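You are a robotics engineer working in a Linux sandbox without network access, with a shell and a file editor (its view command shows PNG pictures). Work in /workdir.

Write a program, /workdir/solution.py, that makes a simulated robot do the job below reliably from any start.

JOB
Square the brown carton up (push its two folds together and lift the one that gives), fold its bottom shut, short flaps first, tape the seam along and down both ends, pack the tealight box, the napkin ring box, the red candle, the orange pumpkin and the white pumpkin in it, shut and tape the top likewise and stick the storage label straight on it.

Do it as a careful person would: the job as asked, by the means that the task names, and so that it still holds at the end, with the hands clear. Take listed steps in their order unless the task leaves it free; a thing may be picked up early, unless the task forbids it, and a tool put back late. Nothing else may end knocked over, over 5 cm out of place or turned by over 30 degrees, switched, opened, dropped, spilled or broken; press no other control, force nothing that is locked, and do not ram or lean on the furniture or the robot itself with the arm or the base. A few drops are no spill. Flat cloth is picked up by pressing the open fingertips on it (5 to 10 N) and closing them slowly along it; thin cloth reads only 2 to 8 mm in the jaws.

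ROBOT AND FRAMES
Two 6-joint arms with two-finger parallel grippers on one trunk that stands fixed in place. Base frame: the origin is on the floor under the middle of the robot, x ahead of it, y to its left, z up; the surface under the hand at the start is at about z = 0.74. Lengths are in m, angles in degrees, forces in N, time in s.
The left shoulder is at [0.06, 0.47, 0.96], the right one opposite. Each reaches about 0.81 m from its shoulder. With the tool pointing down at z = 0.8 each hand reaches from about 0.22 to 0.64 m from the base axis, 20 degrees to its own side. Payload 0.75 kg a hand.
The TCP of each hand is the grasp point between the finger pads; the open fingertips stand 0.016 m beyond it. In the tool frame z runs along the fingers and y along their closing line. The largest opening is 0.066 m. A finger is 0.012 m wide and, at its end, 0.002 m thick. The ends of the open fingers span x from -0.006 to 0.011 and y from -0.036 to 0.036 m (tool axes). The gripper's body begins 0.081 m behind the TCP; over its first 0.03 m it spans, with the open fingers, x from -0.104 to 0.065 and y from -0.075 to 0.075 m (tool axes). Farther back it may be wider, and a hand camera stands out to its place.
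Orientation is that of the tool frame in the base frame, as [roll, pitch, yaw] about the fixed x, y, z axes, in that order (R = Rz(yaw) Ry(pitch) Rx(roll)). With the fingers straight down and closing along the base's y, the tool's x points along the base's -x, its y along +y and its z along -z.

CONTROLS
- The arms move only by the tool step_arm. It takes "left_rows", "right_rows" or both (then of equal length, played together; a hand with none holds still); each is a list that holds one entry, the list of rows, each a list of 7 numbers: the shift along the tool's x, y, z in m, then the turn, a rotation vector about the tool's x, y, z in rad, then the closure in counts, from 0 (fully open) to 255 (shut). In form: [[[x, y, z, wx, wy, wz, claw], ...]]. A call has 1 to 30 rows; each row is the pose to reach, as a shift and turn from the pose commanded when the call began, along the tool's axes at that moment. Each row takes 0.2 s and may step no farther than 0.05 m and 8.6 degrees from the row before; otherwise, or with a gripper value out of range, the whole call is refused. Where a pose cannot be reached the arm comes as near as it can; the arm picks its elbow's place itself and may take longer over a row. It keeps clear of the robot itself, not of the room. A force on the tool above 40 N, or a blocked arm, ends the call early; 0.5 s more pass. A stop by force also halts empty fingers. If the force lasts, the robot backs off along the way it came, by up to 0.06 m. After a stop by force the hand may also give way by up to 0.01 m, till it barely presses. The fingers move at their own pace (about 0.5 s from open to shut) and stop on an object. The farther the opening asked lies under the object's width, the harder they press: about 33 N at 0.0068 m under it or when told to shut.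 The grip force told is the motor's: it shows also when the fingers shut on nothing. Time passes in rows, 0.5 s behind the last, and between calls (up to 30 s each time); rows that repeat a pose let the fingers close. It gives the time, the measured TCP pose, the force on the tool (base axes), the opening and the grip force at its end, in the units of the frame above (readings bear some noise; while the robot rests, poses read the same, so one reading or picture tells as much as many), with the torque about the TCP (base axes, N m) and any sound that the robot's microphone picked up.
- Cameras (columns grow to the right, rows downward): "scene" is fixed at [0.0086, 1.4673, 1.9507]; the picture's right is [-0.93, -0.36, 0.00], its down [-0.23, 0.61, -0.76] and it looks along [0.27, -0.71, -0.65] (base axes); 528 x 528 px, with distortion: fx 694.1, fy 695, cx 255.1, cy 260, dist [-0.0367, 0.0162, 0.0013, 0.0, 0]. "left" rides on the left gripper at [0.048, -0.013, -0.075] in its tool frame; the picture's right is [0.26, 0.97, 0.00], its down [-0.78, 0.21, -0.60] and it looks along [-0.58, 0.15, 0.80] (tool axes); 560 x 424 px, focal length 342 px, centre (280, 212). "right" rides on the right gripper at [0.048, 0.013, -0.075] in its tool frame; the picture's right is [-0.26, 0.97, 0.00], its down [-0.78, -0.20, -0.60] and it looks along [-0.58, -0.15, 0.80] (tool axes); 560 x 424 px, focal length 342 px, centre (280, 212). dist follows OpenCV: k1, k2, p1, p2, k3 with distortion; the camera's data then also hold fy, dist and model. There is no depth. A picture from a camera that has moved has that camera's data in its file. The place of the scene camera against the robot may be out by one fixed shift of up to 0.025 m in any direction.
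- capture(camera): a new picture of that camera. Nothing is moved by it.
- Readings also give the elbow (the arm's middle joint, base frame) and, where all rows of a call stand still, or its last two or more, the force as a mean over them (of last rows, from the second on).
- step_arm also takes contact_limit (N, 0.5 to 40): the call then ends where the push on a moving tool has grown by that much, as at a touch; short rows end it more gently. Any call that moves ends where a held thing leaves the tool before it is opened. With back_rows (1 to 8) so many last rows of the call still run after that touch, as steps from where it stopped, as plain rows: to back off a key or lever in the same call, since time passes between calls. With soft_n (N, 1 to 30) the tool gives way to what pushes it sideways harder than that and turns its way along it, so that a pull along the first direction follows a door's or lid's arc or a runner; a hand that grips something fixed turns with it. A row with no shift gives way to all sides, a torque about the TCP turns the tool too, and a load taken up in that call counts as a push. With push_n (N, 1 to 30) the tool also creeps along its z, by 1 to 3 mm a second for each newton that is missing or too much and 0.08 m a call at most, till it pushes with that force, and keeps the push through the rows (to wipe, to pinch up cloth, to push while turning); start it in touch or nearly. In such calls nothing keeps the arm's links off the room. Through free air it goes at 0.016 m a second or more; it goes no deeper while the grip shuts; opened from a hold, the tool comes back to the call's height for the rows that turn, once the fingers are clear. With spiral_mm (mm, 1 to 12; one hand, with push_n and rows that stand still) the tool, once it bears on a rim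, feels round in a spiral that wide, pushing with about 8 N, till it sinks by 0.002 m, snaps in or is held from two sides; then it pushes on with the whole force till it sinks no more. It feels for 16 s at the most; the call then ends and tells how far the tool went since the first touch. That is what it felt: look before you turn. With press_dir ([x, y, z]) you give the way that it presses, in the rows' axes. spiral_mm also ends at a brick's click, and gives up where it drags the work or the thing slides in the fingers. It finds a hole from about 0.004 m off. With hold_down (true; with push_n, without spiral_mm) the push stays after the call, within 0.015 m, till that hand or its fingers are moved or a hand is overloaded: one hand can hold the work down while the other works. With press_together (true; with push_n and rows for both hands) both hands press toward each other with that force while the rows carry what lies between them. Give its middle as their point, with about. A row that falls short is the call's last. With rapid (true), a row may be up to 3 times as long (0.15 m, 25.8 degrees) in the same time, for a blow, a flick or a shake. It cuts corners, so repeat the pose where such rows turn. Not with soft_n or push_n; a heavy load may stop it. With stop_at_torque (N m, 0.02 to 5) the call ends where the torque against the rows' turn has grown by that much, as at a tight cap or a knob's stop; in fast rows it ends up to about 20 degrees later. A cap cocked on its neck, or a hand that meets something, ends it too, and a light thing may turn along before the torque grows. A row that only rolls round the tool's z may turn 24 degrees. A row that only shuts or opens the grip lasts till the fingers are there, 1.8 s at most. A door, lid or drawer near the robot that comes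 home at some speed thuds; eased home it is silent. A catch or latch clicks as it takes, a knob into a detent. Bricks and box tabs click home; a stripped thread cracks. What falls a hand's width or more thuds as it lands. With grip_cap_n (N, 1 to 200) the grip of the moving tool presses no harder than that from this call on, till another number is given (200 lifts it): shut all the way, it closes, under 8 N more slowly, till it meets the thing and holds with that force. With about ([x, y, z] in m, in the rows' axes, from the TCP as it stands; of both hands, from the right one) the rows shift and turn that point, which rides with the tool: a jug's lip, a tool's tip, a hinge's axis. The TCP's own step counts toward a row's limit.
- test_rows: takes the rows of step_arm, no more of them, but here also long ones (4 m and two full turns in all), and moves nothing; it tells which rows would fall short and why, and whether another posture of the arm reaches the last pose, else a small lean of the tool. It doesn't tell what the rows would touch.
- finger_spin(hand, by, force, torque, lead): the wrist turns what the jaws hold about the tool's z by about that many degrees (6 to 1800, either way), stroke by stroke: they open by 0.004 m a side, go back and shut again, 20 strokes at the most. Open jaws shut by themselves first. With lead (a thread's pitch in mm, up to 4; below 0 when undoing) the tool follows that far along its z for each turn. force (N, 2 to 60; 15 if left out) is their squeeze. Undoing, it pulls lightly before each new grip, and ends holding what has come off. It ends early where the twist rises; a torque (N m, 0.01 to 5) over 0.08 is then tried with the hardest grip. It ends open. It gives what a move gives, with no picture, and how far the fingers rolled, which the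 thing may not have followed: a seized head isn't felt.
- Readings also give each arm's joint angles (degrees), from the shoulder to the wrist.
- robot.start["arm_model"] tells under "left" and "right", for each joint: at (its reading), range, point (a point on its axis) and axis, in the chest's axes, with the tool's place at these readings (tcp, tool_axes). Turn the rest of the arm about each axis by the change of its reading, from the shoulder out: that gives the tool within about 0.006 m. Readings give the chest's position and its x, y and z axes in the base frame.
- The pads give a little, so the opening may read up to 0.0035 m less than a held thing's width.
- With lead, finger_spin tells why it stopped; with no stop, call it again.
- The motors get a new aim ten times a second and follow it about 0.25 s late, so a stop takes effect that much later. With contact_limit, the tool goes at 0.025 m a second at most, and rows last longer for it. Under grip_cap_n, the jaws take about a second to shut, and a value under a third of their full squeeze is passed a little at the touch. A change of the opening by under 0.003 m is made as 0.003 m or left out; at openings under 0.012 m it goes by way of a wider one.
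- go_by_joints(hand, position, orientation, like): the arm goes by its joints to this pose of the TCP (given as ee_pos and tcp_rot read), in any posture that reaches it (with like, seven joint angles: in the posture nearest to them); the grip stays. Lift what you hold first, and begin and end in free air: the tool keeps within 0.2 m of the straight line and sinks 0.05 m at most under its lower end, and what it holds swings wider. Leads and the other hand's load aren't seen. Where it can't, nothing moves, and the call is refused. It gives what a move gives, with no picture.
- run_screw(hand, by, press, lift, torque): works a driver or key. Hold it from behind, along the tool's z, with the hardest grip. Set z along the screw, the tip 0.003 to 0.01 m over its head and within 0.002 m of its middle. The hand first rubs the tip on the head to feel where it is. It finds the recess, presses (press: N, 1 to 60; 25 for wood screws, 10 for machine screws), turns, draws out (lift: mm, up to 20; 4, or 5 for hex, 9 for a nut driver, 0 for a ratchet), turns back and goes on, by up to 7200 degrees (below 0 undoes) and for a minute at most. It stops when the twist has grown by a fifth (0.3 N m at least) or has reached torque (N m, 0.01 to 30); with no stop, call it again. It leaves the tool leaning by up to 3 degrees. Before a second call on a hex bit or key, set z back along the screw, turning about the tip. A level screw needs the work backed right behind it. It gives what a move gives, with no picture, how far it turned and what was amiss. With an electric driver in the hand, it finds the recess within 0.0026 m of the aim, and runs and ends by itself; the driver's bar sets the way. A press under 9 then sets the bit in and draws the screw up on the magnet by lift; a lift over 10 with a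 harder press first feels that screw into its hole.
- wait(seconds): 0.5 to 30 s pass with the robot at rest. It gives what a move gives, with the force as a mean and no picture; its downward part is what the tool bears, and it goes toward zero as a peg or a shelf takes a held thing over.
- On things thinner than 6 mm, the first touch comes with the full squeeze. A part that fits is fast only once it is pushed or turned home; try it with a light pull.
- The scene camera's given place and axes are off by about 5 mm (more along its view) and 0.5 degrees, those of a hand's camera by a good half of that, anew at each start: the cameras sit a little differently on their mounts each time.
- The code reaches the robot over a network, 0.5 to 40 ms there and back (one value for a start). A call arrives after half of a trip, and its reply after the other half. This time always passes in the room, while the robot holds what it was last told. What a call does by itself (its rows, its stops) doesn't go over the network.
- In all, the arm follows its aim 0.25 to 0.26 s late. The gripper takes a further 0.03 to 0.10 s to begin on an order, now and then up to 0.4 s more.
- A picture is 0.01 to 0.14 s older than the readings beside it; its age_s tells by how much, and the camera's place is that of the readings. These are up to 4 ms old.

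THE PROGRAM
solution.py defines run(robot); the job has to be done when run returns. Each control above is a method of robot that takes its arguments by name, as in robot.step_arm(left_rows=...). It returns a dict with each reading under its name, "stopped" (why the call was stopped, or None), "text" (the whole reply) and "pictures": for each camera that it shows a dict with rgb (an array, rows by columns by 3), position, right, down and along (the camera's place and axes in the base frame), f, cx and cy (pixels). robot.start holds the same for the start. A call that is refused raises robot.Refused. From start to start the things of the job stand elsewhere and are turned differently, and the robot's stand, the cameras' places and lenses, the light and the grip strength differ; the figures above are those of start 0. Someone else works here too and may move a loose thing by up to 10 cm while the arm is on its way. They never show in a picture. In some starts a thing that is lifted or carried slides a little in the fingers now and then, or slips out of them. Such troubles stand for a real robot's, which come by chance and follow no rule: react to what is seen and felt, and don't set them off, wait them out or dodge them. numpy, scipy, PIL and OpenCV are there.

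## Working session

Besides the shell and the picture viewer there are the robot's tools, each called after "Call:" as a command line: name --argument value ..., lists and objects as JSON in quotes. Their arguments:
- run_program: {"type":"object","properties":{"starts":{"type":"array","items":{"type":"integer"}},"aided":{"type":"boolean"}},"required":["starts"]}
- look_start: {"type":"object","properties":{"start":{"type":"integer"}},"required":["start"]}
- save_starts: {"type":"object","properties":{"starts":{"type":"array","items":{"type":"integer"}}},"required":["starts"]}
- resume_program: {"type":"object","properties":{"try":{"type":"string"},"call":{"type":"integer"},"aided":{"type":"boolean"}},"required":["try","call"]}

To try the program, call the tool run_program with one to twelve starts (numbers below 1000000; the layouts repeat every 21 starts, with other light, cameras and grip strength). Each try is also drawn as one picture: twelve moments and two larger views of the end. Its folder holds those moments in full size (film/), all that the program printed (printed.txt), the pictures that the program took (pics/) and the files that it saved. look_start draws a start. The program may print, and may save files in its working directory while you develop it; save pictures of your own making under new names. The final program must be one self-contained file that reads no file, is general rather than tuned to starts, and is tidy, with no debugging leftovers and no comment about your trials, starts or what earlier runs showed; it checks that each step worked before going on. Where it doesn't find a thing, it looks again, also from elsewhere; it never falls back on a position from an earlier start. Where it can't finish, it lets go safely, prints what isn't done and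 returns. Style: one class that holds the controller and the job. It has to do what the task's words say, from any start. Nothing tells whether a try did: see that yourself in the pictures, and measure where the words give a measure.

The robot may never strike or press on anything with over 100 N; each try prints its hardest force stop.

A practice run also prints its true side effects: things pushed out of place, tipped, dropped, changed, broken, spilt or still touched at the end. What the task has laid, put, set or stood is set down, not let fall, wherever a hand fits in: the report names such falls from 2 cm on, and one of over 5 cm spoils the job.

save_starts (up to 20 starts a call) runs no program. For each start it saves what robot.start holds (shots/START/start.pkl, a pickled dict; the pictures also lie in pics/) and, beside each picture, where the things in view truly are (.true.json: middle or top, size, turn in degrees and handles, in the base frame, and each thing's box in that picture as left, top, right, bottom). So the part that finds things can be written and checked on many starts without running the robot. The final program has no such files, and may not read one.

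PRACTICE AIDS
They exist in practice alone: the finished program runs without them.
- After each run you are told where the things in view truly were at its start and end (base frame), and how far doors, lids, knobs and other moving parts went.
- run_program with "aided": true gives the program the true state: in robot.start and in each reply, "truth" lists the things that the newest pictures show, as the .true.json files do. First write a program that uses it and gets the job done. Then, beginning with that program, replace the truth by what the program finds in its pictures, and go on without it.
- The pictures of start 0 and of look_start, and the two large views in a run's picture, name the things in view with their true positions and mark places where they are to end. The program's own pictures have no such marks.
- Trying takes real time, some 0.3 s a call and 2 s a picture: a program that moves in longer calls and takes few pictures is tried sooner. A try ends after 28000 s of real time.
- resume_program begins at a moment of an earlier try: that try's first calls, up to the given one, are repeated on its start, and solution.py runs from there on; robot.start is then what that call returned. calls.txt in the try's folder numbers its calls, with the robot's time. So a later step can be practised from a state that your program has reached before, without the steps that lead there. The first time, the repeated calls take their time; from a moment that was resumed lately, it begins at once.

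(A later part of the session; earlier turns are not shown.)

```bash
cd /workdir; cat src/00_head.py src/10_ctrl.py
```

```text
"""Erect, tape, pack, close and label a carton with two arms."""
import itertools
import re
from types import SimpleNamespace

import cv2
import numpy as np
from scipy import ndimage
from scipy.spatial.transform import Rotation

HANDS = ("left", "right")
SIDE = {"left": -1.0, "right": 1.0}
OTHER = {"left": "right", "right": "left"}
TABLE = 0.74
X, Y, Z = np.eye(3)

# The arms: links, joint ranges and how their soft servos trail a command.
SHOULDER = {"left": np.array([0.06, 0.47, 0.96]), "right": np.array([0.06, -0.47, 0.96])}
UPPER_ARM = np.array([0.0595, 0.0, 0.3])
FOREARM = 0.3
WRIST_TO_TCP = 0.1997
TIP = 0.016
JOINT_RANGE = np.radians([[-175, 175], [-104, 70], [2, 178], [-175, 175], [-105, 126], [-175, 175]])
STIFFNESS = np.array([43.0, 265.0, 227.0, 78.0, 37.0, 10.4])
SAG_PER_NM = np.radians([0.0, 0.149, 0.156, 0.65, 0.3, 2.8])
FRICTION = np.radians([0.1, 0.116, 0.42, 0.12, 0.19, 0.2])
FRICTION_PER_NM = np.radians([0.0, 0.093, 0.0, 0.0, 0.0, 0.0])
SWEEP = np.array([1.0, 1.0, 1.0, 0.3, 0.3, 0.1])
MOST_LAG = 0.047
MOST_LIFT = 11.2
ROW_TIME = 0.2
OPEN, SHUT = 0, 255

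# The hand behind its fingers, as blocks in the tool frame: rail, two cameras and wrist.
HAND_BLOCKS = [((-0.02, -0.077, -0.095), (0.02, 0.077, -0.07)), ((0.02, -0.03, -0.1), (0.065, 0.03, -0.07)),
               ((-0.115, -0.03, -0.135), (-0.02, 0.03, -0.088)), ((-0.04, -0.04, -0.23), (0.04, 0.04, -0.095))]

# The carton: from its middle to the long and short walls and to their creases; its flaps and card.
HALF = (0.087, 0.122)
CREASE = (0.056, 0.052)
FLAP = 0.0855
CARD = 0.004
FLOOR = 0.008
TOP, END = CREASE[0] + CARD / 2, HALF[1] + CARD / 2

# The folds of the flat carton, from the middle of its lower long wall, and the spots of the hands that bear on them.
FOLD = {"left": 0.12, "right": -0.29}
FOLD_TIP = {"left": np.array([-0.005, 0.0, TIP]), "right": np.array([0.002, -0.012, TIP])}
FOLD_JAWS = {"left": 0.066, "right": 0.024}
FINGER_BACK = np.array([0.002, 0.015, TIP - 0.03])

# Where the carton best stands; for each kind of work, the hand that has to reach farthest, the place about the
# carton's foot to which it takes its wrist, and how far from the shoulder that may be, and how much this matters.
WORK_PLACE = np.array([0.38, -0.02])
FAR_WRISTS = {"packing": ("left", (0, 0.03, 0.3), 0.572, 2.5), "folding": ("right", (0.01, -0.35, 0.14), 0.575, 1),
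              "taping": ("right", (-0.2, 0.29, 0.3), 0.545, 1)}

# Shares of a model's edges that are found in the pictures when it fits well, and at the least.
GOOD_FIT, FAIR_FIT = 0.46, 0.41

# Joint angles (degrees) at which a hand rests, without and with the gun, and from which it looks over the table.
REST, GUN_REST = (10, -15, 105, 0, 90, 10), (42, -9, 106, 77, -30, -75)
SURVEY = [(20, 5, 95, 0, 95, 20), (0, 15, 100, 65, 75, 20), (25, 30, 50, 50, 70, 105), (45, 10, 65, 10, 85, 140),
          (45, 10, 90, -25, 115, -35), (30, 25, 60, -35, 100, -55), (50, 15, 80, -55, 55, -100),
          (35, -10, 120, -50, 75, -80), (35, -15, 105, 5, 105, -10)]

TRIES = 4


class Unfinished(Exception):
    """A step of the job could not be done."""


def closure(width):
    """The gripper's counts for an opening."""
    return 255 * (1 - width / 0.066)


def unit(v):
    v = np.asarray(v, float)
    return v / np.linalg.norm(v, axis=-1, keepdims=True)


def turn(axis, degrees):
    """Rotation matrix about an axis."""
    return cv2.Rodrigues(np.asarray(axis, float) * np.radians(degrees))[0]


def pose(position=(0, 0, 0), rotation=None):
    out = np.eye(4)
    out[:3, 3] = position
    if rotation is not None:
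        out[:3, :3] = rotation
    return out


def inverse(frame):
    return pose(-frame[:3, :3].T @ frame[:3, 3], frame[:3, :3].T)


def apply(frame, points):
    return np.asarray(points, float) @ frame[:3, :3].T + frame[:3, 3]


def rotvec(rotation):
    return Rotation.from_matrix(rotation).as_rotvec()


def blend(a, b, share):
    """The pose a share of the way from a to b."""
    swing = cv2.Rodrigues(rotvec(a[:3, :3].T @ b[:3, :3]) * share)[0]
    return pose(a[:3, 3] + share * (b[:3, 3] - a[:3, 3]), a[:3, :3] @ swing)


def gap(a, b):
    """Distance (m) and angle (degrees) between two poses."""
    return (np.linalg.norm(a[:3, 3] - b[:3, 3]),
            np.degrees(np.linalg.norm(rotvec(a[:3, :3].T @ b[:3, :3]))))


def aim(along, jaws):
    """Tool rotation with the fingers along one direction and closing as nearly as can be along another."""
    z = unit(along)
    x = unit(np.cross(jaws, z))
    return np.column_stack([x, np.cross(z, x), z])


def at_tip(point, rotation, tip=TIP * Z):
    """Tool pose that puts the middle between the fingertips, or another spot of the tool, at a point."""
    return pose(np.asarray(point, float) - rotation @ tip, rotation)


def arm_chain(hand, q):
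    """Points and axes of the six joints, and the tool's pose."""
    s, deg = SIDE[hand], np.degrees(q)
    r1 = turn(Z, s * deg[0])
    r2 = r1 @ turn(Y, deg[1])
    r3 = r2 @ turn(Y, deg[2])
    r4 = r3 @ turn(Z, s * deg[3])
    r5 = r4 @ turn(Y, deg[4])
    shoulder = SHOULDER[hand]
    elbow = shoulder + r2 @ UPPER_ARM
    wrist = elbow + FOREARM * r3[:, 2]
    points = np.array([shoulder, shoulder, elbow, wrist, wrist, wrist])
    axes = np.array([s * Z, r1[:, 1], r1[:, 1], s * r3[:, 2], r4[:, 1], s * r5[:, 2]])
    return points, axes, pose(wrist + WRIST_TO_TCP * r5[:, 2], r5 @ turn(Z, s * deg[5]))


def arm_postures(hand, tool):
    """The two sets of joint angles that give a tool pose, and how far inside its reach the wrist is."""
    s = SIDE[hand]
    w = tool[:3, 3] - WRIST_TO_TCP * tool[:3, 2] - SHOULDER[hand]
    upper, crook = np.linalg.norm(UPPER_ARM), np.arctan2(UPPER_ARM[0], UPPER_ARM[2])
    bend = np.arccos(np.clip((w @ w - upper ** 2 - FOREARM ** 2) / (2 * upper * FOREARM), -1, 1))
    q1 = np.arctan2(w[1], w[0])
    q2 = (np.arctan2(np.hypot(w[0], w[1]), w[2]) - crook
          - np.arctan2(FOREARM * np.sin(bend), upper + FOREARM * np.cos(bend)))
    q3 = bend + crook
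    rest = (turn(Z, np.degrees(q1)) @ turn(Y, np.degrees(q2 + q3))).T @ tool[:3, :3]
    postures = []
    for flip in (1, -1):
        q4 = np.arctan2(flip * rest[1, 2], flip * rest[0, 2])
        q5 = flip * np.arccos(np.clip(rest[2, 2], -1, 1))
        roll = (turn(Z, np.degrees(q4)) @ turn(Y, np.degrees(q5))).T @ rest
        postures.append(np.array([s * q1, q2, q3, s * q4, q5, s * np.arctan2(roll[1, 0], roll[0, 0])]))
    return postures, upper + FOREARM - np.linalg.norm(w)


def nearest_posture(hand, tool, near):
    postures, spare = arm_postures(hand, tool)
    return min(postures, key=lambda q: np.abs(q - near).sum()), spare


def in_range(q, margin=0.0):
    return bool((q > JOINT_RANGE[:, 0] + margin).all() and (q < JOINT_RANGE[:, 1] - margin).all())


def stages(route, pace):
    """Postures in even steps along a route of postures, without its first."""
    steps = []
    for start, end in zip(route, route[1:]):
        change = np.abs(end - start)
        count = max(change.sum() / 0.33, change @ [0.6, 0.6, 0.4, 0.15, 0.2, 0.0] / 0.08) / pace
        steps += list(np.linspace(start, end, int(count) + 2)[1:])
    return steps


def levers(hand, q, point):
    """How a point of the tool moves with each joint."""
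    points, axes, tool = arm_chain(hand, q)
    return np.cross(axes, apply(tool, point) - points)


def weight_torques(hand, q, load=None):
    """Torque of the links' weight, and of a load (mass, place in the tool frame), at each joint."""
    points, axes, tool = arm_chain(hand, q)
    masses = [(0.79, points[1] + 0.69 * (points[2] - points[1]), 2),
              (0.73, points[2] + 0.625 * (points[3] - points[2]), 3),
              (0.75, apply(tool, [-0.008, 0.0, -0.105]), 6)]
    if load is not None:
        masses.append((load[0], apply(tool, load[1]), 6))
    torques = np.zeros(6)
    for mass, place, joints in masses:
        lever = place - points[:joints]
        torques[:joints] += 9.81 * mass * (axes[:joints, 1] * lever[:, 0] - axes[:joints, 0] * lever[:, 1])
    return torques


def camera_mount(hand):
    """Nominal pose of a hand's camera in its tool frame."""
    s = SIDE[hand]
    return pose([0.048, 0.0136 * s, -0.0748], aim([-0.5768, -0.1525 * s, 0.8025], [-0.7757, -0.2057 * s, -0.5966]))


def small_motion(shift, swing):
    return pose(shift, cv2.Rodrigues(np.asarray(swing, float))[0])


def robust_step(misses, x, width):
    """One step of a fit of values x, each expected within about one of zero, that discounts misses beyond a width."""
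    miss = misses(x)
    slope = np.column_stack([(misses(x + 1e-3 * e) - miss) / 1e-3 for e in np.eye(len(x))])
    weight = 0.5 / (1 + (miss / width) ** 2) ** 2 / width ** 2
    return x - np.linalg.solve(slope.T @ (slope * weight[:, None]) + np.eye(len(x)), slope.T @ (weight * miss) + x)


def project(view, points):
    """Pixels at which points show in a view, and their depths."""
    local = apply(inverse(view.frame), points)
    depth = local[..., 2]
    flat = local[..., :2] / np.maximum(depth, 1e-3)[..., None]
    return flat * view.f + view.centre, depth


def sight(view, pixels):
    """Unit rays through pixels, in the camera's axes."""
    flat = (np.asarray(pixels, float) - view.centre) / view.f
    return unit(np.concatenate([flat, np.ones_like(flat[..., :1])], axis=-1))


def block_points(low, high, step=0.008):
    """Points all over the faces of an upright block."""
    grid = np.stack(np.meshgrid(*[np.linspace(a, b, int(np.ceil((b - a) / step)) + 1) for a, b in zip(low, high)]), -1)
    grid = grid.reshape(-1, 3)
    return grid[(np.isclose(grid, low) | np.isclose(grid, high)).any(1)]


def block(frame, low, high):
    """A solid: the frame at its middle and its half sizes."""
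    low, high = np.asarray(low, float), np.asarray(high, float)
    return frame @ pose((low + high) / 2), (high - low) / 2


def clearance(points, solids, enough=0.05):
    """Least distance from points to solids, up to what is enough; below zero where a point lies inside one.

    A solid with only two half sizes is an upright cylinder.
    """
    least = enough
    low, high = points.min(0), points.max(0)
    for frame, half in solids:
        if np.linalg.norm(np.clip(frame[:3, 3], low, high) - frame[:3, 3]) > np.linalg.norm(half) + max(least, 0):
            continue
        local = (points - frame[:3, 3]) @ frame[:3, :3]
        if len(half) == 2:
            local = np.column_stack([np.hypot(local[:, 0], local[:, 1]), local[:, 2]])
        beyond = np.abs(local) - half
        beyond = beyond[(beyond < least).all(1)]
        if len(beyond):
            least = min(least, (np.linalg.norm(np.maximum(beyond, 0), axis=1) + np.minimum(beyond.max(1), 0)).min())
    return least


def finger_points(width):
    """Points on the two tapering fingers, in the tool frame."""
    back, across, outer, side = np.reshape(np.meshgrid(np.arange(0, 0.088, 0.007), (-1, 0, 1), (0, 1), (-1, 1)), (4, -1))
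    wide, thick = np.interp(back, [0, 0.056], [0.006, 0.027]), np.interp(back, [0, 0.056], [0.003, 0.025])
    return np.column_stack([0.002 + across * wide, side * (width / 2 + outer * thick), TIP - back])


HAND_POINTS = np.vstack([block_points(low, high, 0.016) for low, high in HAND_BLOCKS])


def carton_at(frame, skew=0.0, upper=(0, 0, 0, 0), lower=(0, 0, 0, 0)):
    """A state of the carton: y runs along its seam, z toward its upper flaps, and sides count from +x round z."""
    return SimpleNamespace(frame=frame, skew=skew, upper=np.array(upper, float), lower=np.array(lower, float))


def altered(record, **changes):
    return SimpleNamespace(**{**vars(record), **changes})


def lying_carton(floor, opening):
    """The carton lying on a long wall, whose middle is floor, and opened by so many degrees."""
    middle = CARD * Z + turn(X, 90 - opening) @ Z * (HALF[0] - CARD / 2)
    return carton_at(floor @ pose(middle, turn(Y, -90)), opening - 90)


def wall_frame(carton, side):
    """Frame in the middle of a wall, with x out of it."""
    inner = turn(Z, 90 * side + carton.skew * (1 - side % 2)) @ X * (HALF[side % 2] - CARD / 2)
    return carton.frame @ pose(inner, turn(Z, 90 * side + carton.skew * (side % 2))) @ pose(X * CARD / 2)


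def flap_frame(carton, side, angle, end=1):
    """Frame on a flap's crease, with z along the flap and x out of its outer face."""
    return wall_frame(carton, side) @ pose(rotation=turn(X, 90 - 90 * end)) @ pose(CREASE[side % 2] * Z, turn(Y, -angle))


def carton_solids(carton):
    """The four walls, four upper and four lower flaps."""
    sizes = [np.array([CARD / 2, HALF[1 - side % 2] - CARD / 2, CREASE[side % 2]]) for side in range(4)]
    solids = [(wall_frame(carton, side), size) for side, size in enumerate(sizes)]
    for end, angles in ((1, carton.upper), (-1, carton.lower)):
        solids += [(flap_frame(carton, side, angle, end) @ pose(Z * FLAP / 2), np.array([CARD / 2, sizes[side][1] - 0.002, FLAP / 2]))
                   for side, angle in enumerate(angles)]
    return solids


def hidden(eye, points, solids):
    """Which points are hidden from an eye by solids."""
    out = np.zeros(len(points), bool)
    for frame, half in solids:
        start, way = apply(inverse(frame), eye), (points - eye) @ frame[:3, :3] + 1e-12
        shares = np.sort([(half - 0.0003 - start) / way, (0.0003 - half - start) / way], axis=0)
        out |= np.maximum(shares[0].max(1), 0) < np.minimum(shares[1].min(1), 1)
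    return out


def along_lines(vertices, lines, step):
    """Spots at even steps along lines between vertices: the line of each, and its share of the way."""
    counts = np.round(np.linalg.norm(vertices[lines[:, 0]] - vertices[lines[:, 1]], axis=1) / step).astype(int)
    return np.repeat(lines, counts, axis=0), np.concatenate([(np.arange(count) + 0.5) / count for count in counts])[:, None]


def corners(low, high):
    return np.array(list(itertools.product(*zip(low, high))))


def lathe(profile, middle=(0, 0)):
    """Points on a round body, given by radii and heights."""
    return np.array([(middle[0] + radius * np.cos(a), middle[1] + radius * np.sin(a), height)
                     for radius, height in profile for a in np.arange(24) * np.pi / 12])


FOOTPRINT = block_points([-0.09, -0.125, 0.03], [0.09, 0.125, 0.03], 0.02)
BLOCK_EDGES = np.array([(k, k | bit) for k in range(8) for bit in (1, 2, 4) if not k & bit])

# Colours against the table's, in logs: red over green, blue over green, and green from darkest to lightest.
COLOURS = {"wood": [(0.02, -0.04, -1.2, 0.4), (-0.07, 0.1, -1.2, 0.5), (0.1, -0.13, -1.2, -0.1), (0.18, -0.13, -1.5, -0.4),
                    (-0.15, 0.17, 0.0, 0.5), (-0.12, 0.27, 0.1, 0.6)],
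           "other": [(0.2, 0.2, -1.0, 0.1), (-0.28, 0.43, -3.0, -0.4), (-0.05, 0.28, -3.0, -1.0)],
           "green": [(-0.95, 0.08, -0.6, 0.3), (-0.7, 0.15, -1.2, 0.5), (-0.5, 0.0, -1.8, -0.3)],
           "blue": [(-0.62, 0.86, -1.2, 0.3), (-0.48, 0.7, -0.5, 0.5), (-0.36, 0.7, -1.8, -0.7)],
           "red": [(0.95, 0.25, -2.0, -0.3), (0.7, 0.15, -2.0, -0.9), (0.5, 0.39, -1.5, 0.0)],
< truncated lines 356-385 >
...z]), -Y) for z in (0.008, 0.028, 0.048)],
              *[(np.array([0, y, TOP]), Z) for y in np.linspace(-0.109, 0.109, 12)],
              *[(np.array([0, END, z]), Y) for z in (0.048, 0.028, 0.008)]]

# Between which openings the jaws hold a thing.
HELD_WIDTH, ITEM_WIDTH = {GUN: (0.017, 0.027), LABEL: (-0.002, 0.004)}, (0.034, 0.06)

# How well a thing's colours have to match its shape, at the least.
LEAST_MATCH = {GUN: 0.9, LABEL: 0.15, "white pumpkin": 0.25}


def thing_solids(name, frame):
    """Solids round a loose thing."""
    solids = []
    for _, points in SHAPES[name]:
        middle, half = block(frame, points.min(0), points.max(0))
        solids.append((middle, half if len(points) == 8 else half[1:]))
    if name == GUN:
        solids[1] = block(frame, [0.17, -0.03, -0.028], [0.225, 0.02, 0.025])
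        solids.append((frame @ pose([0.236, -0.026, 0]), np.array([0.021, 0.028])))
    return solids


class CartonPacker:
    """Drives the two arms through the job."""

    def __init__(self, robot):
        self.robot = robot
        self.dice = np.random.default_rng(0)
        self.things = {}
        self.fixtures = [block(np.eye(4), [-0.3, -0.6, 0], [0.17, 0.6, 0.835])]
        self.fixtures += [(pose(shoulder - 0.06 * Z), np.array([0.09, 0.11])) for shoulder in SHOULDER.values()]
        self.heard = ""
        self.carton = None
        self.guesses = []
        self.packed = {}
        self.gun_place = None
        self.gun_out = False
        self.taped = False
        self.label_aside = None
        self.bare = np.ones(len(TAPE_SPOTS), bool)
        self.troubles = 0
        self.table_edge = 0.2
        self.arms = {}
        for hand in HANDS:
            q = np.radians(np.delete(robot.start[f"{hand}_joint angles"], 2))
            self.arms[hand] = SimpleNamespace(
                read=q, goal=q, asked=q, sent=None, lean=np.zeros(6), trim=np.zeros(6), claw=OPEN, load=None,
                push=np.zeros(3), point=TIP * Z, holds=None, grip=None, wood=None,
                offsets=np.zeros(6), base=np.eye(4), mount=camera_mount(hand), width=0.066, force=np.zeros(3))
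        self.note(robot.start)

    # ---------------------------------------------------------------- the controller

    def note(self, reply):
        """Take over the readings of a reply."""
        self.reply = reply
        self.heard += " ".join(line for line in reply["text"].splitlines() if line.startswith("heard"))
        for hand, arm in self.arms.items():
            rotation = Rotation.from_euler("xyz", reply[f"{hand}_tcp_rot"], degrees=True).as_matrix()
            told = np.radians(np.delete(reply[f"{hand}_joint angles"], 2))
            fine = nearest_posture(hand, pose(reply[f"{hand}_ee_pos"], rotation), told)[0]
            arm.read = fine if np.abs(fine - told).max() < 0.004 else told
            arm.width = reply[f"{hand}_width"]
            arm.force = np.array(reply[f"{hand}_force"])
        return reply

    def tool_at(self, hand, q):
        """True pose of the tool at these joint readings."""
        arm = self.arms[hand]
        return arm.base @ arm_chain(hand, q + arm.offsets)[2]

    def tool(self, hand):
        return self.tool_at(hand, self.arms[hand].read)

    def goal(self, hand):
        return self.tool_at(hand, self.arms[hand].goal)

    def postures(self, hand, tool, margin=0.03):
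        """Joint readings at which the tool truly has a pose."""
        arm = self.arms[hand]
        postures, spare = arm_postures(hand, inverse(arm.base) @ tool)
        return [q - arm.offsets for q in postures if spare > margin / 5 and in_range(q - arm.offsets, margin)]

    def posture(self, hand, tool, near, margin=0.01):
        """Joint readings, close to given ones, at which the tool has a pose.

        The tool may lean a little aside: where the wrist is nearly straight, so that the forearm need not spin round,
        and where the shoulder cannot raise the arm.
        """
        arm = self.arms[hand]
        wanted, last = inverse(arm.base) @ tool, near + arm.offsets
        q, spare = nearest_posture(hand, wanted, last)
        free = np.ones(6)
        play = np.arcsin(min(1, np.interp(abs(q[4]), [0.2, 0.42], [0.15, 0]) / (abs(q[4]) + 1e-6)))
        if play:
            q, free[3] = q + np.clip((last - q)[3], -play, play) * np.array([0, 0, 0, 1, 0, -1]), 0
        if q[1] < last[1] and self.stalls(hand, near):
            q[1], free[1] = last[1], 0
        for _ in range(0 if free.all() else 5):
            _, axes, now = arm_chain(hand, q)
            miss = np.r_[apply(wanted, arm.point) - apply(now, arm.point), 0.01 * rotvec(wanted[:3, :3] @ now[:3, :3].T)]
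            q += np.linalg.lstsq(np.hstack([levers(hand, q, arm.point), 0.01 * axes]).T * free, miss, rcond=None)[0]
        if spare < margin / 5 or not in_range(q - arm.offsets, margin):
            raise Unfinished(f"the {hand} hand cannot reach {np.round(tool[:3, 3], 3)}")
        return q - arm.offsets

    def stalls(self, hand, q):
        """Whether an arm and its load are stretched too far out for the shoulder to raise them."""
        return self.arms[hand].load is not None and weight_torques(hand, q, self.arms[hand].load)[1] > MOST_LIFT

    def command(self, hand, q):
        """The pose to ask for so that the soft joints, with their sag and friction, arrive at q."""
        arm = self.arms[hand]
        arm.lean = np.clip(arm.lean + (q - arm.goal) / np.radians(0.08), -1, 1)
        arm.goal = q
        torques = weight_torques(hand, q, arm.load)
        lead = (FRICTION + FRICTION_PER_NM * np.abs(torques)) * arm.lean - SAG_PER_NM * torques
        strain = levers(hand, q, arm.point) @ arm.push / STIFFNESS
        lead += strain / max(1, np.linalg.norm(strain @ levers(hand, q, TIP * Z)) / MOST_LAG)
        arm.asked = q + lead + arm.trim
        return arm_chain(hand, arm.asked)[2]

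    def jump(self, hand, q):
        """Go to a posture by an absolute command, which also pins down what the robot was last told."""
        arm = self.arms[hand]
        asked = self.command(hand, q)
        self.note(self.robot.go_by_joints(
            hand=hand, position=asked[:3, 3].tolist(), like=np.degrees(np.insert(q, 2, 0)).tolist(),
            orientation=Rotation.from_matrix(asked[:3, :3]).as_euler("xyz", degrees=True).tolist()))
        arm.sent = asked

    def play(self, tracks, pushes=None, jolts=2, **options):
        """Run joint tracks (hand -> postures, one a row) together.

        pushes gives the forces that hands are to exert by the last row, and from then on.
        jolts is how often the move is taken up again after a stop by force at a hand that pushes on purpose.
        """
        count = max(len(track) for track in tracks.values())
        ramps = {hand: np.linspace(arm.push, (pushes or {}).get(hand, arm.push), count + 1)[1:] for hand, arm in self.arms.items()}
        steps = {hand: np.pad(tracks.get(hand, [arm.goal]), ((0, count), (0, 0)), "edge")[:count] for hand, arm in self.arms.items()}
        for first in range(0, count, 30):
            rows = {f"{hand}_rows": [self.rows(hand, steps[hand][first:first + 30], ramps[hand][first:])] for hand in tracks}
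            reply = self.note(self.robot.step_arm(**rows, rapid=True, **options))
            short = re.findall(r"(left|right) hand out of reach", reply["text"])
            if reply["stopped"] or any(np.abs(self.arms[hand].read - self.arms[hand].goal).max() > 0.6 for hand in short):
                self.relax()
                jolt = re.search(r"row (\d+) \((left|right) hand\): the force", reply["stopped"] or "")
                if not (jolts and jolt and ramps[jolt[2]].any()):
                    raise Unfinished(f"a move fell short: {reply['stopped'] or 'out of reach'}")
                row = first + int(jolt[1]) - 1
                self.play({hand: np.linspace(arm.goal, steps[hand][row], 5) for hand, arm in self.arms.items()},
                          {hand: ramps[hand][row] * (0.8 if hand == jolt[2] else 1) for hand in HANDS}, jolts - 1)
                return self.play({hand: steps[hand][row:] for hand in tracks}, pushes, jolts - 1, **options)
            for hand in short:
                self.jump(hand, self.arms[hand].goal)

    def rows(self, hand, track, pushes):
        """The rows that lead a hand along a track while it exerts these forces."""
        arm, rows = self.arms[hand], []
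        origin = inverse(arm.sent)
        for q, arm.push in zip(track, pushes):
            arm.sent = self.command(hand, q)
            step = origin @ arm.sent
            rows.append([*step[:3, 3].tolist(), *rotvec(step[:3, :3]).tolist(), arm.claw])
        return rows

    def relax(self):
        """Let both hands stay where they are, without pushing."""
        for hand, arm in self.arms.items():
            arm.goal, arm.lean, arm.push = arm.read, np.zeros(6), np.zeros(3)
            self.jump(hand, arm.read)

    def track(self, starts, paths, speed, spin, margin=0.01):
        """Joint tracks that lead the tools from postures along straight lines through poses, in step with each other."""
        last = {hand: self.tool_at(hand, q) for hand, q in starts.items()}
        tracks = {hand: [q] for hand, q in starts.items()}
        for k in range(max(len(path) for path in paths.values())):
            ends = {hand: path[min(k, len(path) - 1)] for hand, path in paths.items()}
            time = max(np.max(np.divide(gap(last[hand], end), (speed, spin))) for hand, end in ends.items())
            done, shares = 0, list(np.linspace(1, 0, int(time / ROW_TIME - 1e-6) + 1, endpoint=False))
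            while shares:
                row = {hand: self.posture(hand, blend(last[hand], end, shares[-1]), tracks[hand][-1], margin)
                       for hand, end in ends.items()}
                if all(np.abs(q - tracks[hand][-1]).max() < 0.28 for hand, q in row.items()):
                    done = shares.pop()
                    for hand, q in row.items():
                        tracks[hand].append(q)
                elif shares[-1] - done > 1e-4:
                    shares.append((shares[-1] + done) / 2)
                else:
                    raise Unfinished("a wrist cannot follow its way")
            last = ends
        return {hand: track[1:] for hand, track in tracks.items()}

    def move(self, speed=0.15, spin=50, exact=False, pushes=None, **paths):
        """Move hands through true tool poses, as in move(left=pose, right=[pose, pose])."""
        paths = {hand: [path] if isinstance(path, np.ndarray) else list(path) for hand, path in paths.items()}
        self.play(self.track({hand: self.arms[hand].goal for hand in paths}, paths, speed, spin), pushes)
        if exact:
            self.settle(*paths)

    def swing(self, **routes):
        """Move hands through free air by turning their joints evenly from posture to posture."""
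        tracks = {}
        for hand, route in routes.items():
            arm = self.arms[hand]
            arm.trim, arm.push = np.zeros(6), np.zeros(3)
            tracks[hand] = stages([arm.goal, *route], 0.5 if arm.holds else 1.0)
        self.play(tracks)

    def settle(self, *hands, tolerance=0.0015):
        """In free air, trim the command till the tools are where they are meant to be."""
        for _ in range(3):
            off = [hand for hand in hands
                   if gap(self.tool(hand), self.goal(hand))[0] > tolerance and not self.stalls(hand, self.arms[hand].goal)]
            if not off:
                return
            for hand in off:
                arm = self.arms[hand]
                error = arm.goal - arm.read
                arm.trim = arm.trim + np.clip(error, -0.03, 0.03) * np.where(error * arm.lean > 0, 0.9, 0.3)
                arm.lean = np.clip(arm.lean + error / np.radians(0.15), -1, 1)
            self.play({hand: [self.arms[hand].goal] for hand in off})

    def claw(self, rows=3, cap=None, **closures):
        """Set grippers, as in claw(left=SHUT)."""
        for hand, closure in closures.items():
            self.arms[hand].claw = float(closure)
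        options = {} if cap is None else {"grip_cap_n": cap}
        self.play({hand: [self.arms[hand].goal] * rows for hand in closures}, **options)

    def press(self, rows=3, **forces):
        """Change the forces that hands exert where they are, as in press(left=-5 * Z)."""
        self.play({hand: [self.arms[hand].goal] * rows for hand in forces}, forces)

    def feel(self, way, most, *hands):
        """Move hands along a way in small steps, till each is held back by what it touches."""
        def strain(hand):
            return np.array([(self.goal(hand) - self.tool(hand))[:3, 3] @ way, -self.arms[hand].force @ way])

        limits = {hand: strain(hand) + (0.01, 15) for hand in hands}
        for _ in range(int(most / 0.002)):
            before = {hand: strain(hand) for hand in hands}
            self.move(**{hand: self.shifted(hand, 0.002 * way) for hand in hands})
            hands = [hand for hand in hands if (strain(hand) < limits[hand]).all()]
            limits.update({hand: strain(hand) + (0.0055, 12) for hand in hands if strain(hand)[0] < before[hand][0] + 0.0008})
            if not hands:
                return
        raise Unfinished(f"the {hands[0]} hand touches nothing")

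    def felt(self, hand):
        """Force on a hand's working point, from how far its joints are pushed off their command."""
        arm = self.arms[hand]
        torques = weight_torques(hand, arm.read, arm.load)
        doubt = FRICTION + FRICTION_PER_NM * np.abs(torques)
        off = (arm.read - arm.asked - SAG_PER_NM * torques) / doubt
        give = levers(hand, arm.read, arm.point) / (STIFFNESS * doubt)[:, None]
        return np.linalg.solve(give.T @ give + np.eye(3) / 15 ** 2, give.T @ off)

    def arm_solids(self, hand, q=None):
        """Blocks round an arm, its hand and what it holds."""
        arm = self.arms[hand]
        joints, _, tool = arm_chain(hand, (arm.read if q is None else q) + arm.offsets)
        links = [block(pose(a, aim(b - a, np.cross(Z, joints[3] - joints[0]))), [-0.035, -0.035, -0.03], [0.035, 0.035, 0.32])
                 for a, b in (joints[1:3], joints[2:4])]
        fingers = [block(tool, [0.002 - wide, -arm.width / 2 - wide, TIP - far], [0.002 + wide, arm.width / 2 + wide, TIP - near])
                   for near, far, wide in ((0, 0.02, 0.01), (0.02, 0.04, 0.018), (0.04, 0.086, 0.026))]
        return links + fingers + [block(tool, *ends) for ends in HAND_BLOCKS] + (
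            thing_solids(arm.holds, tool @ arm.grip) if arm.holds else [])

    def shifted(self, hand, shift):
        return pose(shift) @ self.goal(hand)

    def pause(self, seconds):
        self.note(self.robot.wait(seconds=seconds))

    def tip(self, hand):
        """Where a hand's working point is."""
        return apply(self.tool(hand), self.arms[hand].point)
```

```bash
cd /workdir; sed -n 95,135p src/10_ctrl.py | cut -c1-220 | head -50; cat src/15_plan.py src/90_job.py
```

```text
def corners(low, high):
    return np.array(list(itertools.product(*zip(low, high))))


def lathe(profile, middle=(0, 0)):
    """Points on a round body, given by radii and heights."""
    return np.array([(middle[0] + radius * np.cos(a), middle[1] + radius * np.sin(a), height)
                     for radius, height in profile for a in np.arange(24) * np.pi / 12])


FOOTPRINT = block_points([-0.09, -0.125, 0.03], [0.09, 0.125, 0.03], 0.02)
BLOCK_EDGES = np.array([(k, k | bit) for k in range(8) for bit in (1, 2, 4) if not k & bit])

# Colours against the table's, in logs: red over green, blue over green, and green from darkest to lightest.
COLOURS = {"wood": [(0.02, -0.04, -1.2, 0.4), (-0.07, 0.1, -1.2, 0.5), (0.1, -0.13, -1.2, -0.1), (0.18, -0.13, -1.5, -0.4),
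                    (-0.15, 0.17, 0.0, 0.5), (-0.12, 0.27, 0.1, 0.6)],
           "other": [(0.2, 0.2, -1.0, 0.1), (-0.28, 0.43, -3.0, -0.4), (-0.05, 0.28, -3.0, -1.0)],
           "green": [(-0.95, 0.08, -0.6, 0.3), (-0.7, 0.15, -1.2, 0.5), (-0.5, 0.0, -1.8, -0.3)],
           "blue": [(-0.62, 0.86, -1.2, 0.3), (-0.48, 0.7, -0.5, 0.5), (-0.36, 0.7, -1.8, -0.7)],
           "red": [(0.95, 0.25, -2.0, -0.3), (0.7, 0.15, -2.0, -0.9), (0.5, 0.39, -1.5, 0.0)],
           "orange": [(0.45, -0.55, -1.3, 0.4), (0.16, -0.52, -0.8, 0.4), (0.3, -0.27, -0.4, 0.6), (0.18, 0.0, 0.1, 0.7)],
           "white": [(-0.31, 0.42, -0.1, 2.0), (-0.24, 0.34, 0.55, 2.0)]}

# The loose things, each as convex parts with their colours, and how high its frame lies above the table.
GUN, LABEL = "tape gun", "label"
PUMPKIN = lathe([(0.016, -0.019), (0.0245, -0.011), (0.027, 0.0), (0.0245, 0.011), (0.016, 0.019)])
SHAPES = {"tealight box": [(("green",), corners((-0.041, -0.021, -0.018), (0.041, 0.021, 0.018)))],
          "napkin ring box": [(("blue",), corners((-0.045, -0.0225, -0.02), (0.045, 0.0225, 0.02)))],
          "red candle": [(("red",), lathe([(0.024, -0.019), (0.024, 0.019)]))],
          "orange pumpkin": [(("orange",), PUMPKIN)],
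          "white pumpkin": [(("white",), PUMPKIN)],
          LABEL: [(("white",), corners((-0.057, -0.038, 0), (0.057, 0.038, 0)))],
          GUN: [(("red",), corners((-0.047, -0.0105, -0.014), (0.081, 0.0105, 0.014))),
                (("red",), lathe([(0.037, 0.024)], (0.137, 0.027))),
                (("red", "orange"), lathe([(0.0535, -0.024), (0.0535, 0.024)], (0.137, 0.027)))]}
REST_HEIGHT = {"tealight box": 0.018, "napkin ring box": 0.02, "red candle": 0.019, "orange pumpkin": 0.019,
               "white pumpkin": 0.019, LABEL: 0.075, GUN: 0.029}
ITEMS = ("tealight box", "napkin ring box", "red candle", "orange pumpkin", "white pumpkin")
SEARCH = 50
DROOP = 12

    # ---------------------------------------------------------------- planning moves

    def room(self, *without):
        """Solids of the furniture, the loose things and the carton, but for those named."""
        solids = [] if "table" in without else [block(np.eye(4), [0, -1, 0], [1.2, 1, TABLE])]
        solids += self.fixtures
        for name, frame in self.things.items():
            if name not in without:
                solids += thing_solids(name, frame)
        return solids + ([] if "carton" in without or not self.carton else carton_solids(self.carton) + self.contents())

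    def contents(self):
        """Solids of the items in the carton."""
        return [solid for name, frame in self.packed.items() for solid in thing_solids(name, self.carton.frame @ frame)]

    def margin(self, hand, q, solids, width=0.066):
        """How far an arm, its hand and what it holds keep from solids in a posture."""
        arm = self.arms[hand]
        joints, tool = arm_chain(hand, q + arm.offsets)[0], self.tool_at(hand, q)
        points = [apply(tool, HAND_POINTS), apply(tool, finger_points(width))]
        if arm.holds:
            points += [apply(frame, block_points(-half, half, 0.025) if len(half) == 3 else lathe([half, half * [1, -1]]))
                       for frame, half in thing_solids(arm.holds, tool @ arm.grip)]
        upper_arm = pose((joints[1] + joints[2]) / 2, aim(joints[2] - joints[1], X + Y)), np.array([0.05, 0.15])
        return min(clearance(np.vstack(points), [*solids, upper_arm]), clearance(np.linspace(joints[2], joints[3], 12), solids, 0.095) - 0.045)

    def route(self, hand, target):
        """Postures by way of which an arm gets to a target posture clear of everything, and without holding the gun flat.

        Ways are grown at random from both ends till two of them can be joined.
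        """
        armed = self.arms[hand].holds == GUN
        ends = np.array([self.arms[hand].goal, target])
        behind = block(pose([0.69, 0.1, TABLE], turn(Y, 38)), [0, -0.45, 0.12], [0.2, 0.45, 0.45])
        groups = [self.room(), self.arm_solids(OTHER[hand]), [behind]]
        margins = np.array([[self.margin(hand, q, solids) for q in ends] for solids in groups])
        steepest = max(0.4, *[abs(self.tool_at(hand, q)[2, 2]) for q in ends]) + 0.03 if armed else 1

        def is_clear(q):
            gain = 0.04 * 0.99 ** tried * np.linalg.norm((ends - q) * SWEEP, axis=1)
            return abs(self.tool_at(hand, q)[2, 2]) <= steepest and all(
                self.margin(hand, q, solids) > min(0.03, *(near + gain)) - 0.004 for solids, near in zip(groups, margins))

        def is_open(start, end):
            return all(map(is_clear, self.dice.permutation(stages([start, end], 0.4))))

        def step_from(q):
            if self.dice.uniform() < 0.3:
                up, back = self.dice.uniform(0, 0.16), self.dice.uniform(0, 0.07) * self.dice.integers(2)
                return nearest_posture(hand, pose(up * Z) @ arm_chain(hand, q)[2] @ pose(-back * Z), q)[0]
            high = ends[self.dice.integers(2, size=6), range(6)]
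            high[:3] = high[0] * self.dice.uniform(0.3, 1), *np.radians([-25, 115 if armed else 80])
            if armed:
                high[3:5] = np.copysign((1.5, 0.38), high[3:5])
            return q + min(1, self.dice.uniform(0, min(1.5, 0.2 + tried / 20))) * (self.dice.normal(high, min(0.4, tried / 300)) - q)

        ways = [[ends[0]]], [[ends[1]]]
        for tried in range(1200):
            own, others = ways[tried % 2], ways[1 - tried % 2]
            way = own[int(len(own) * self.dice.uniform() ** 2)]
            if tried:
                way = [*way, step_from(way[-1])]
                if not (in_range(way[-1], 0.01) and way[-1][2] > 0.25 and is_open(*way[-2:])):
                    continue
                own.append(way)
            for other in sorted(others, key=lambda other: np.linalg.norm((other[-1] - way[-1]) * SWEEP))[:3]:
                if is_open(way[-1], other[-1]):
                    route = other + way[::-1] if tried % 2 else way + other[::-1]
                    for k in range(len(route) - 2, 0, -1):
                        if is_open(route[k - 1], route[k + 1]):
                            del route[k]
                    if tried > 100: self.say("route", hand, tried, len(route), margins.ravel())
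                    return route[1:]
        raise Unfinished(f"the {hand} arm finds no free way")

    def travel(self, hand, q):
        self.swing(**{hand: self.route(hand, q)})

    def follow(self, hand, q, path):
        """Postures along a path of poses, beginning with q at the first; None if the arm cannot follow."""
        try:
            return self.track({hand: q}, {hand: path}, 0.15, 50, 0.03)[hand]
        except Unfinished:
            return None

    def best(self, hand, path_of, options, solids, width=0.066, enough=0.015, onward=False):
        """The option whose path a hand can follow with most room, the earlier ones being preferred.

        Gives the option, the posture to begin in and the room; None if there is no path to follow.
        With onward, the hand is to go straight to the path from where it is.
        """
        best, top = None, -np.inf
        for rank, option in enumerate(options):
            liking = -0.005 * rank / len(options)
            if top > enough + liking - 1e-4:
                break
            path = path_of(*option)
            if not all(self.postures(hand, tool) for tool in path):
                continue
            for q in (self.follow(hand, self.arms[hand].goal, path[:1]) or [])[-1:] if onward else self.postures(hand, path[0]):
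                chain = self.follow(hand, q, path)
                if chain:
                    room = min(self.margin(hand, step, solids, width) for step in chain)
                    straight = max(0, 0.3 - min(abs(step[4]) for step in chain))
                    merit = min(room, enough) + liking - straight / 40 - 1e-6 * np.abs(q - self.arms[hand].goal).sum()
                    if merit > top:
                        best, top = SimpleNamespace(option=option, path=path, posture=q, room=room), merit
        return best

    def can(self, *choices):
        """Whether there is room for the best of some choices."""
        found = self.best(*choices)
        return found is not None and found.room > -0.004

    def plan(self, hand, path_of, options=((),), solids=(), width=0.066, onward=False):
        """Like best, where the job cannot go on without a path."""
        found = self.best(hand, path_of, options, solids, width, onward=onward)
        if found is None or found.room < -0.012:
            raise Unfinished(f"the {hand} hand has no {'room' if found else 'reach'} for its {path_of.__name__}")
        self.say("plan", hand, path_of.__name__, [o for o in found.option if np.ndim(o) < 2], round(found.room * 1e3), *(np.degrees([self.arms[hand].goal, found.posture]).round().astype(int) if getattr(self, "verbose", 0) else ()))
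        return found

    def begin(self, hand, path_of, options=((),), solids=(), width=0.066):
        """Plan a path and bring the hand to its beginning."""
        found = self.plan(hand, path_of, options, solids, width)
        self.travel(hand, found.posture)
        return found

    def rest(self, *hands):
        for hand in hands:
            self.travel(hand, np.radians(GUN_REST if self.arms[hand].holds == GUN else REST))

    def aim_camera(self, hand, target, bearing=0, slope=55, distance=0.35):
        """Bring a hand's camera to face a target, from a bearing beside the way to its shoulder."""
        arm = self.arms[hand]
        home = unit((SHOULDER[hand] - target) * [1, 1, 0])
        solids = self.room() + self.arm_solids(OTHER[hand])
        choices = []
        for aside, lower, farther, roll in itertools.product((0, -20, 20, -40, 40), (0, -12, 12), (0, 0.06), range(0, 360, 45)):
            way = turn(Z, bearing + aside) @ turn(np.cross(home, Z), slope - lower) @ home
            tool = pose(target + (distance + farther) * way, aim(-way, home) @ turn(Z, roll)) @ inverse(arm.mount)
            choices += [(np.abs(q - arm.goal).sum() + abs(aside) / 8 + abs(lower) / 6 + 30 * farther, q)
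                        for q in self.postures(hand, tool, 0.1)]
        for _, q in sorted(choices, key=lambda choice: choice[0]):
            if self.margin(hand, q, solids) > 0.035:
                return self.travel(hand, q)
        raise Unfinished(f"the {hand} camera cannot be brought to face {np.round(target, 2)}")

    def view_of(self, hand, target, *where):
        self.aim_camera(hand, target, *where)
        self.pause(0.5)
        return self.look(hand)

    # ---------------------------------------------------------------- the job

    def take_stock(self, views=None):
        """Calibrate the arms and find everything on the table."""
        views = views or self.survey()
        self.balance_colours(views)
        self.table_edge = self.find_table_edge(views)
        carton, quality = self.fit_carton(views, lying_carton(self.spot_flat_carton(views), 2), 0.004, 1, 0, 0)
        self.report_carton(carton, quality, [])
        self.carton, self.things = carton, {}
        for name in [name for name in (GUN, LABEL, *ITEMS) if not self.recognise(name, views)]:
            self.locate("left" if name in ITEMS else "right", name)
        self.fixtures.append(block(self.things[LABEL], [-0.034, -0.061, -0.075], [0.086, 0.061, 0]))

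    def seal(self):
        """Tape the seam, put the gun back and check the tape."""
        if not self.taped:
            self.tape_seam()
        if self.gun_out:
            if not self.arms["right"].holds:
                self.fetch_gun()
            self.return_gun()
        self.check_tape()

    def back_off(self, hand):
        """Draw a hand away from whatever it is close to."""
        arm = self.arms[hand]
        solids = self.room() + self.arm_solids(OTHER[hand])
        for _ in range(3):
            if self.margin(hand, arm.goal, solids, arm.width) > 0.02:
                return
            ways = [-self.goal(hand)[:3, 2], *[unit(way) for way in itertools.product((0, -1, 1), (0, -1, 1), (1, 0)) if any(way)]]
            chains = [self.follow(hand, arm.goal, [self.shifted(hand, far * way) for far in np.linspace(0.008, 0.048, 6)]) for way in ways]
            self.play({hand: max(filter(None, chains), default=[arm.goal],
                                 key=lambda chain: sum(self.margin(hand, q, solids, arm.width) for q in chain))})

    def recover(self):
        """After a trouble: stop pushing, note what has left the hands, and bring them to rest."""
        self.relax()
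        self.pause(3)
        for hand, arm in self.arms.items():
            if arm.holds and arm.width < HELD_WIDTH.get(arm.holds, ITEM_WIDTH)[0]:
                self.release(hand)
            elif not arm.holds and arm.claw == SHUT:
                self.claw(3, 200, **{hand: closure(0.03)})
        for hand in HANDS:
            self.back_off(hand)
        self.rest("left")
        self.draw_in_gun()
        self.rest("right")

    def attempt(self, step, *details):
        """Do a step, beginning it anew after a trouble; tell whether it got done."""
        for self.troubles in range(TRIES):
            try:
                if self.troubles:
                    self.recover()
                step(*details)
                return True
            except (Unfinished, self.robot.Refused) as trouble:
                self.complain(trouble)
        return False

    def complain(self, trouble):
        print(f"Trouble: {trouble}.")

    def let_go(self):
        """Set down what the hands still hold, and bring them to rest."""
        self.recover()
        if self.arms["right"].holds == GUN:
            self.return_gun()
        for hand, arm in self.arms.items():
            if arm.holds:
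                self.set_down(hand)
        self.rest(*HANDS)

    def work(self):
        def shut(end):
            return [(f"fold the {end}'s short flaps", self.fold_short_flaps), (f"fold the {end}'s long flaps", self.fold_long_flaps),
                    (f"tape the {end} and put the gun back", self.seal)]

        steps = [("find the things", self.take_stock), ("clear the way", self.clear_way), ("square the carton up", self.square_up),
                 ("stand it bottom up", self.stand_up), *shut("bottom"), ("lay it down", self.lay_down), ("set it upright", self.set_upright),
                 *[(f"pack the {name}", self.pack, name) for name in ITEMS], *shut("top"), ("lay the label on", self.lay_label),
                 ("press the label on", self.smooth_label), ("bring the hands clear", self.rest, *HANDS)]
        while steps and self.attempt(*steps[0][1:]):
            steps.pop(0)
        if steps:
            self.attempt(self.let_go)
            print("Not done: " + "; ".join(step[0] for step in steps) + ".")
        else:
            print("The carton is packed, taped and labelled.")


def run(robot):
    CartonPacker(robot).work()
```

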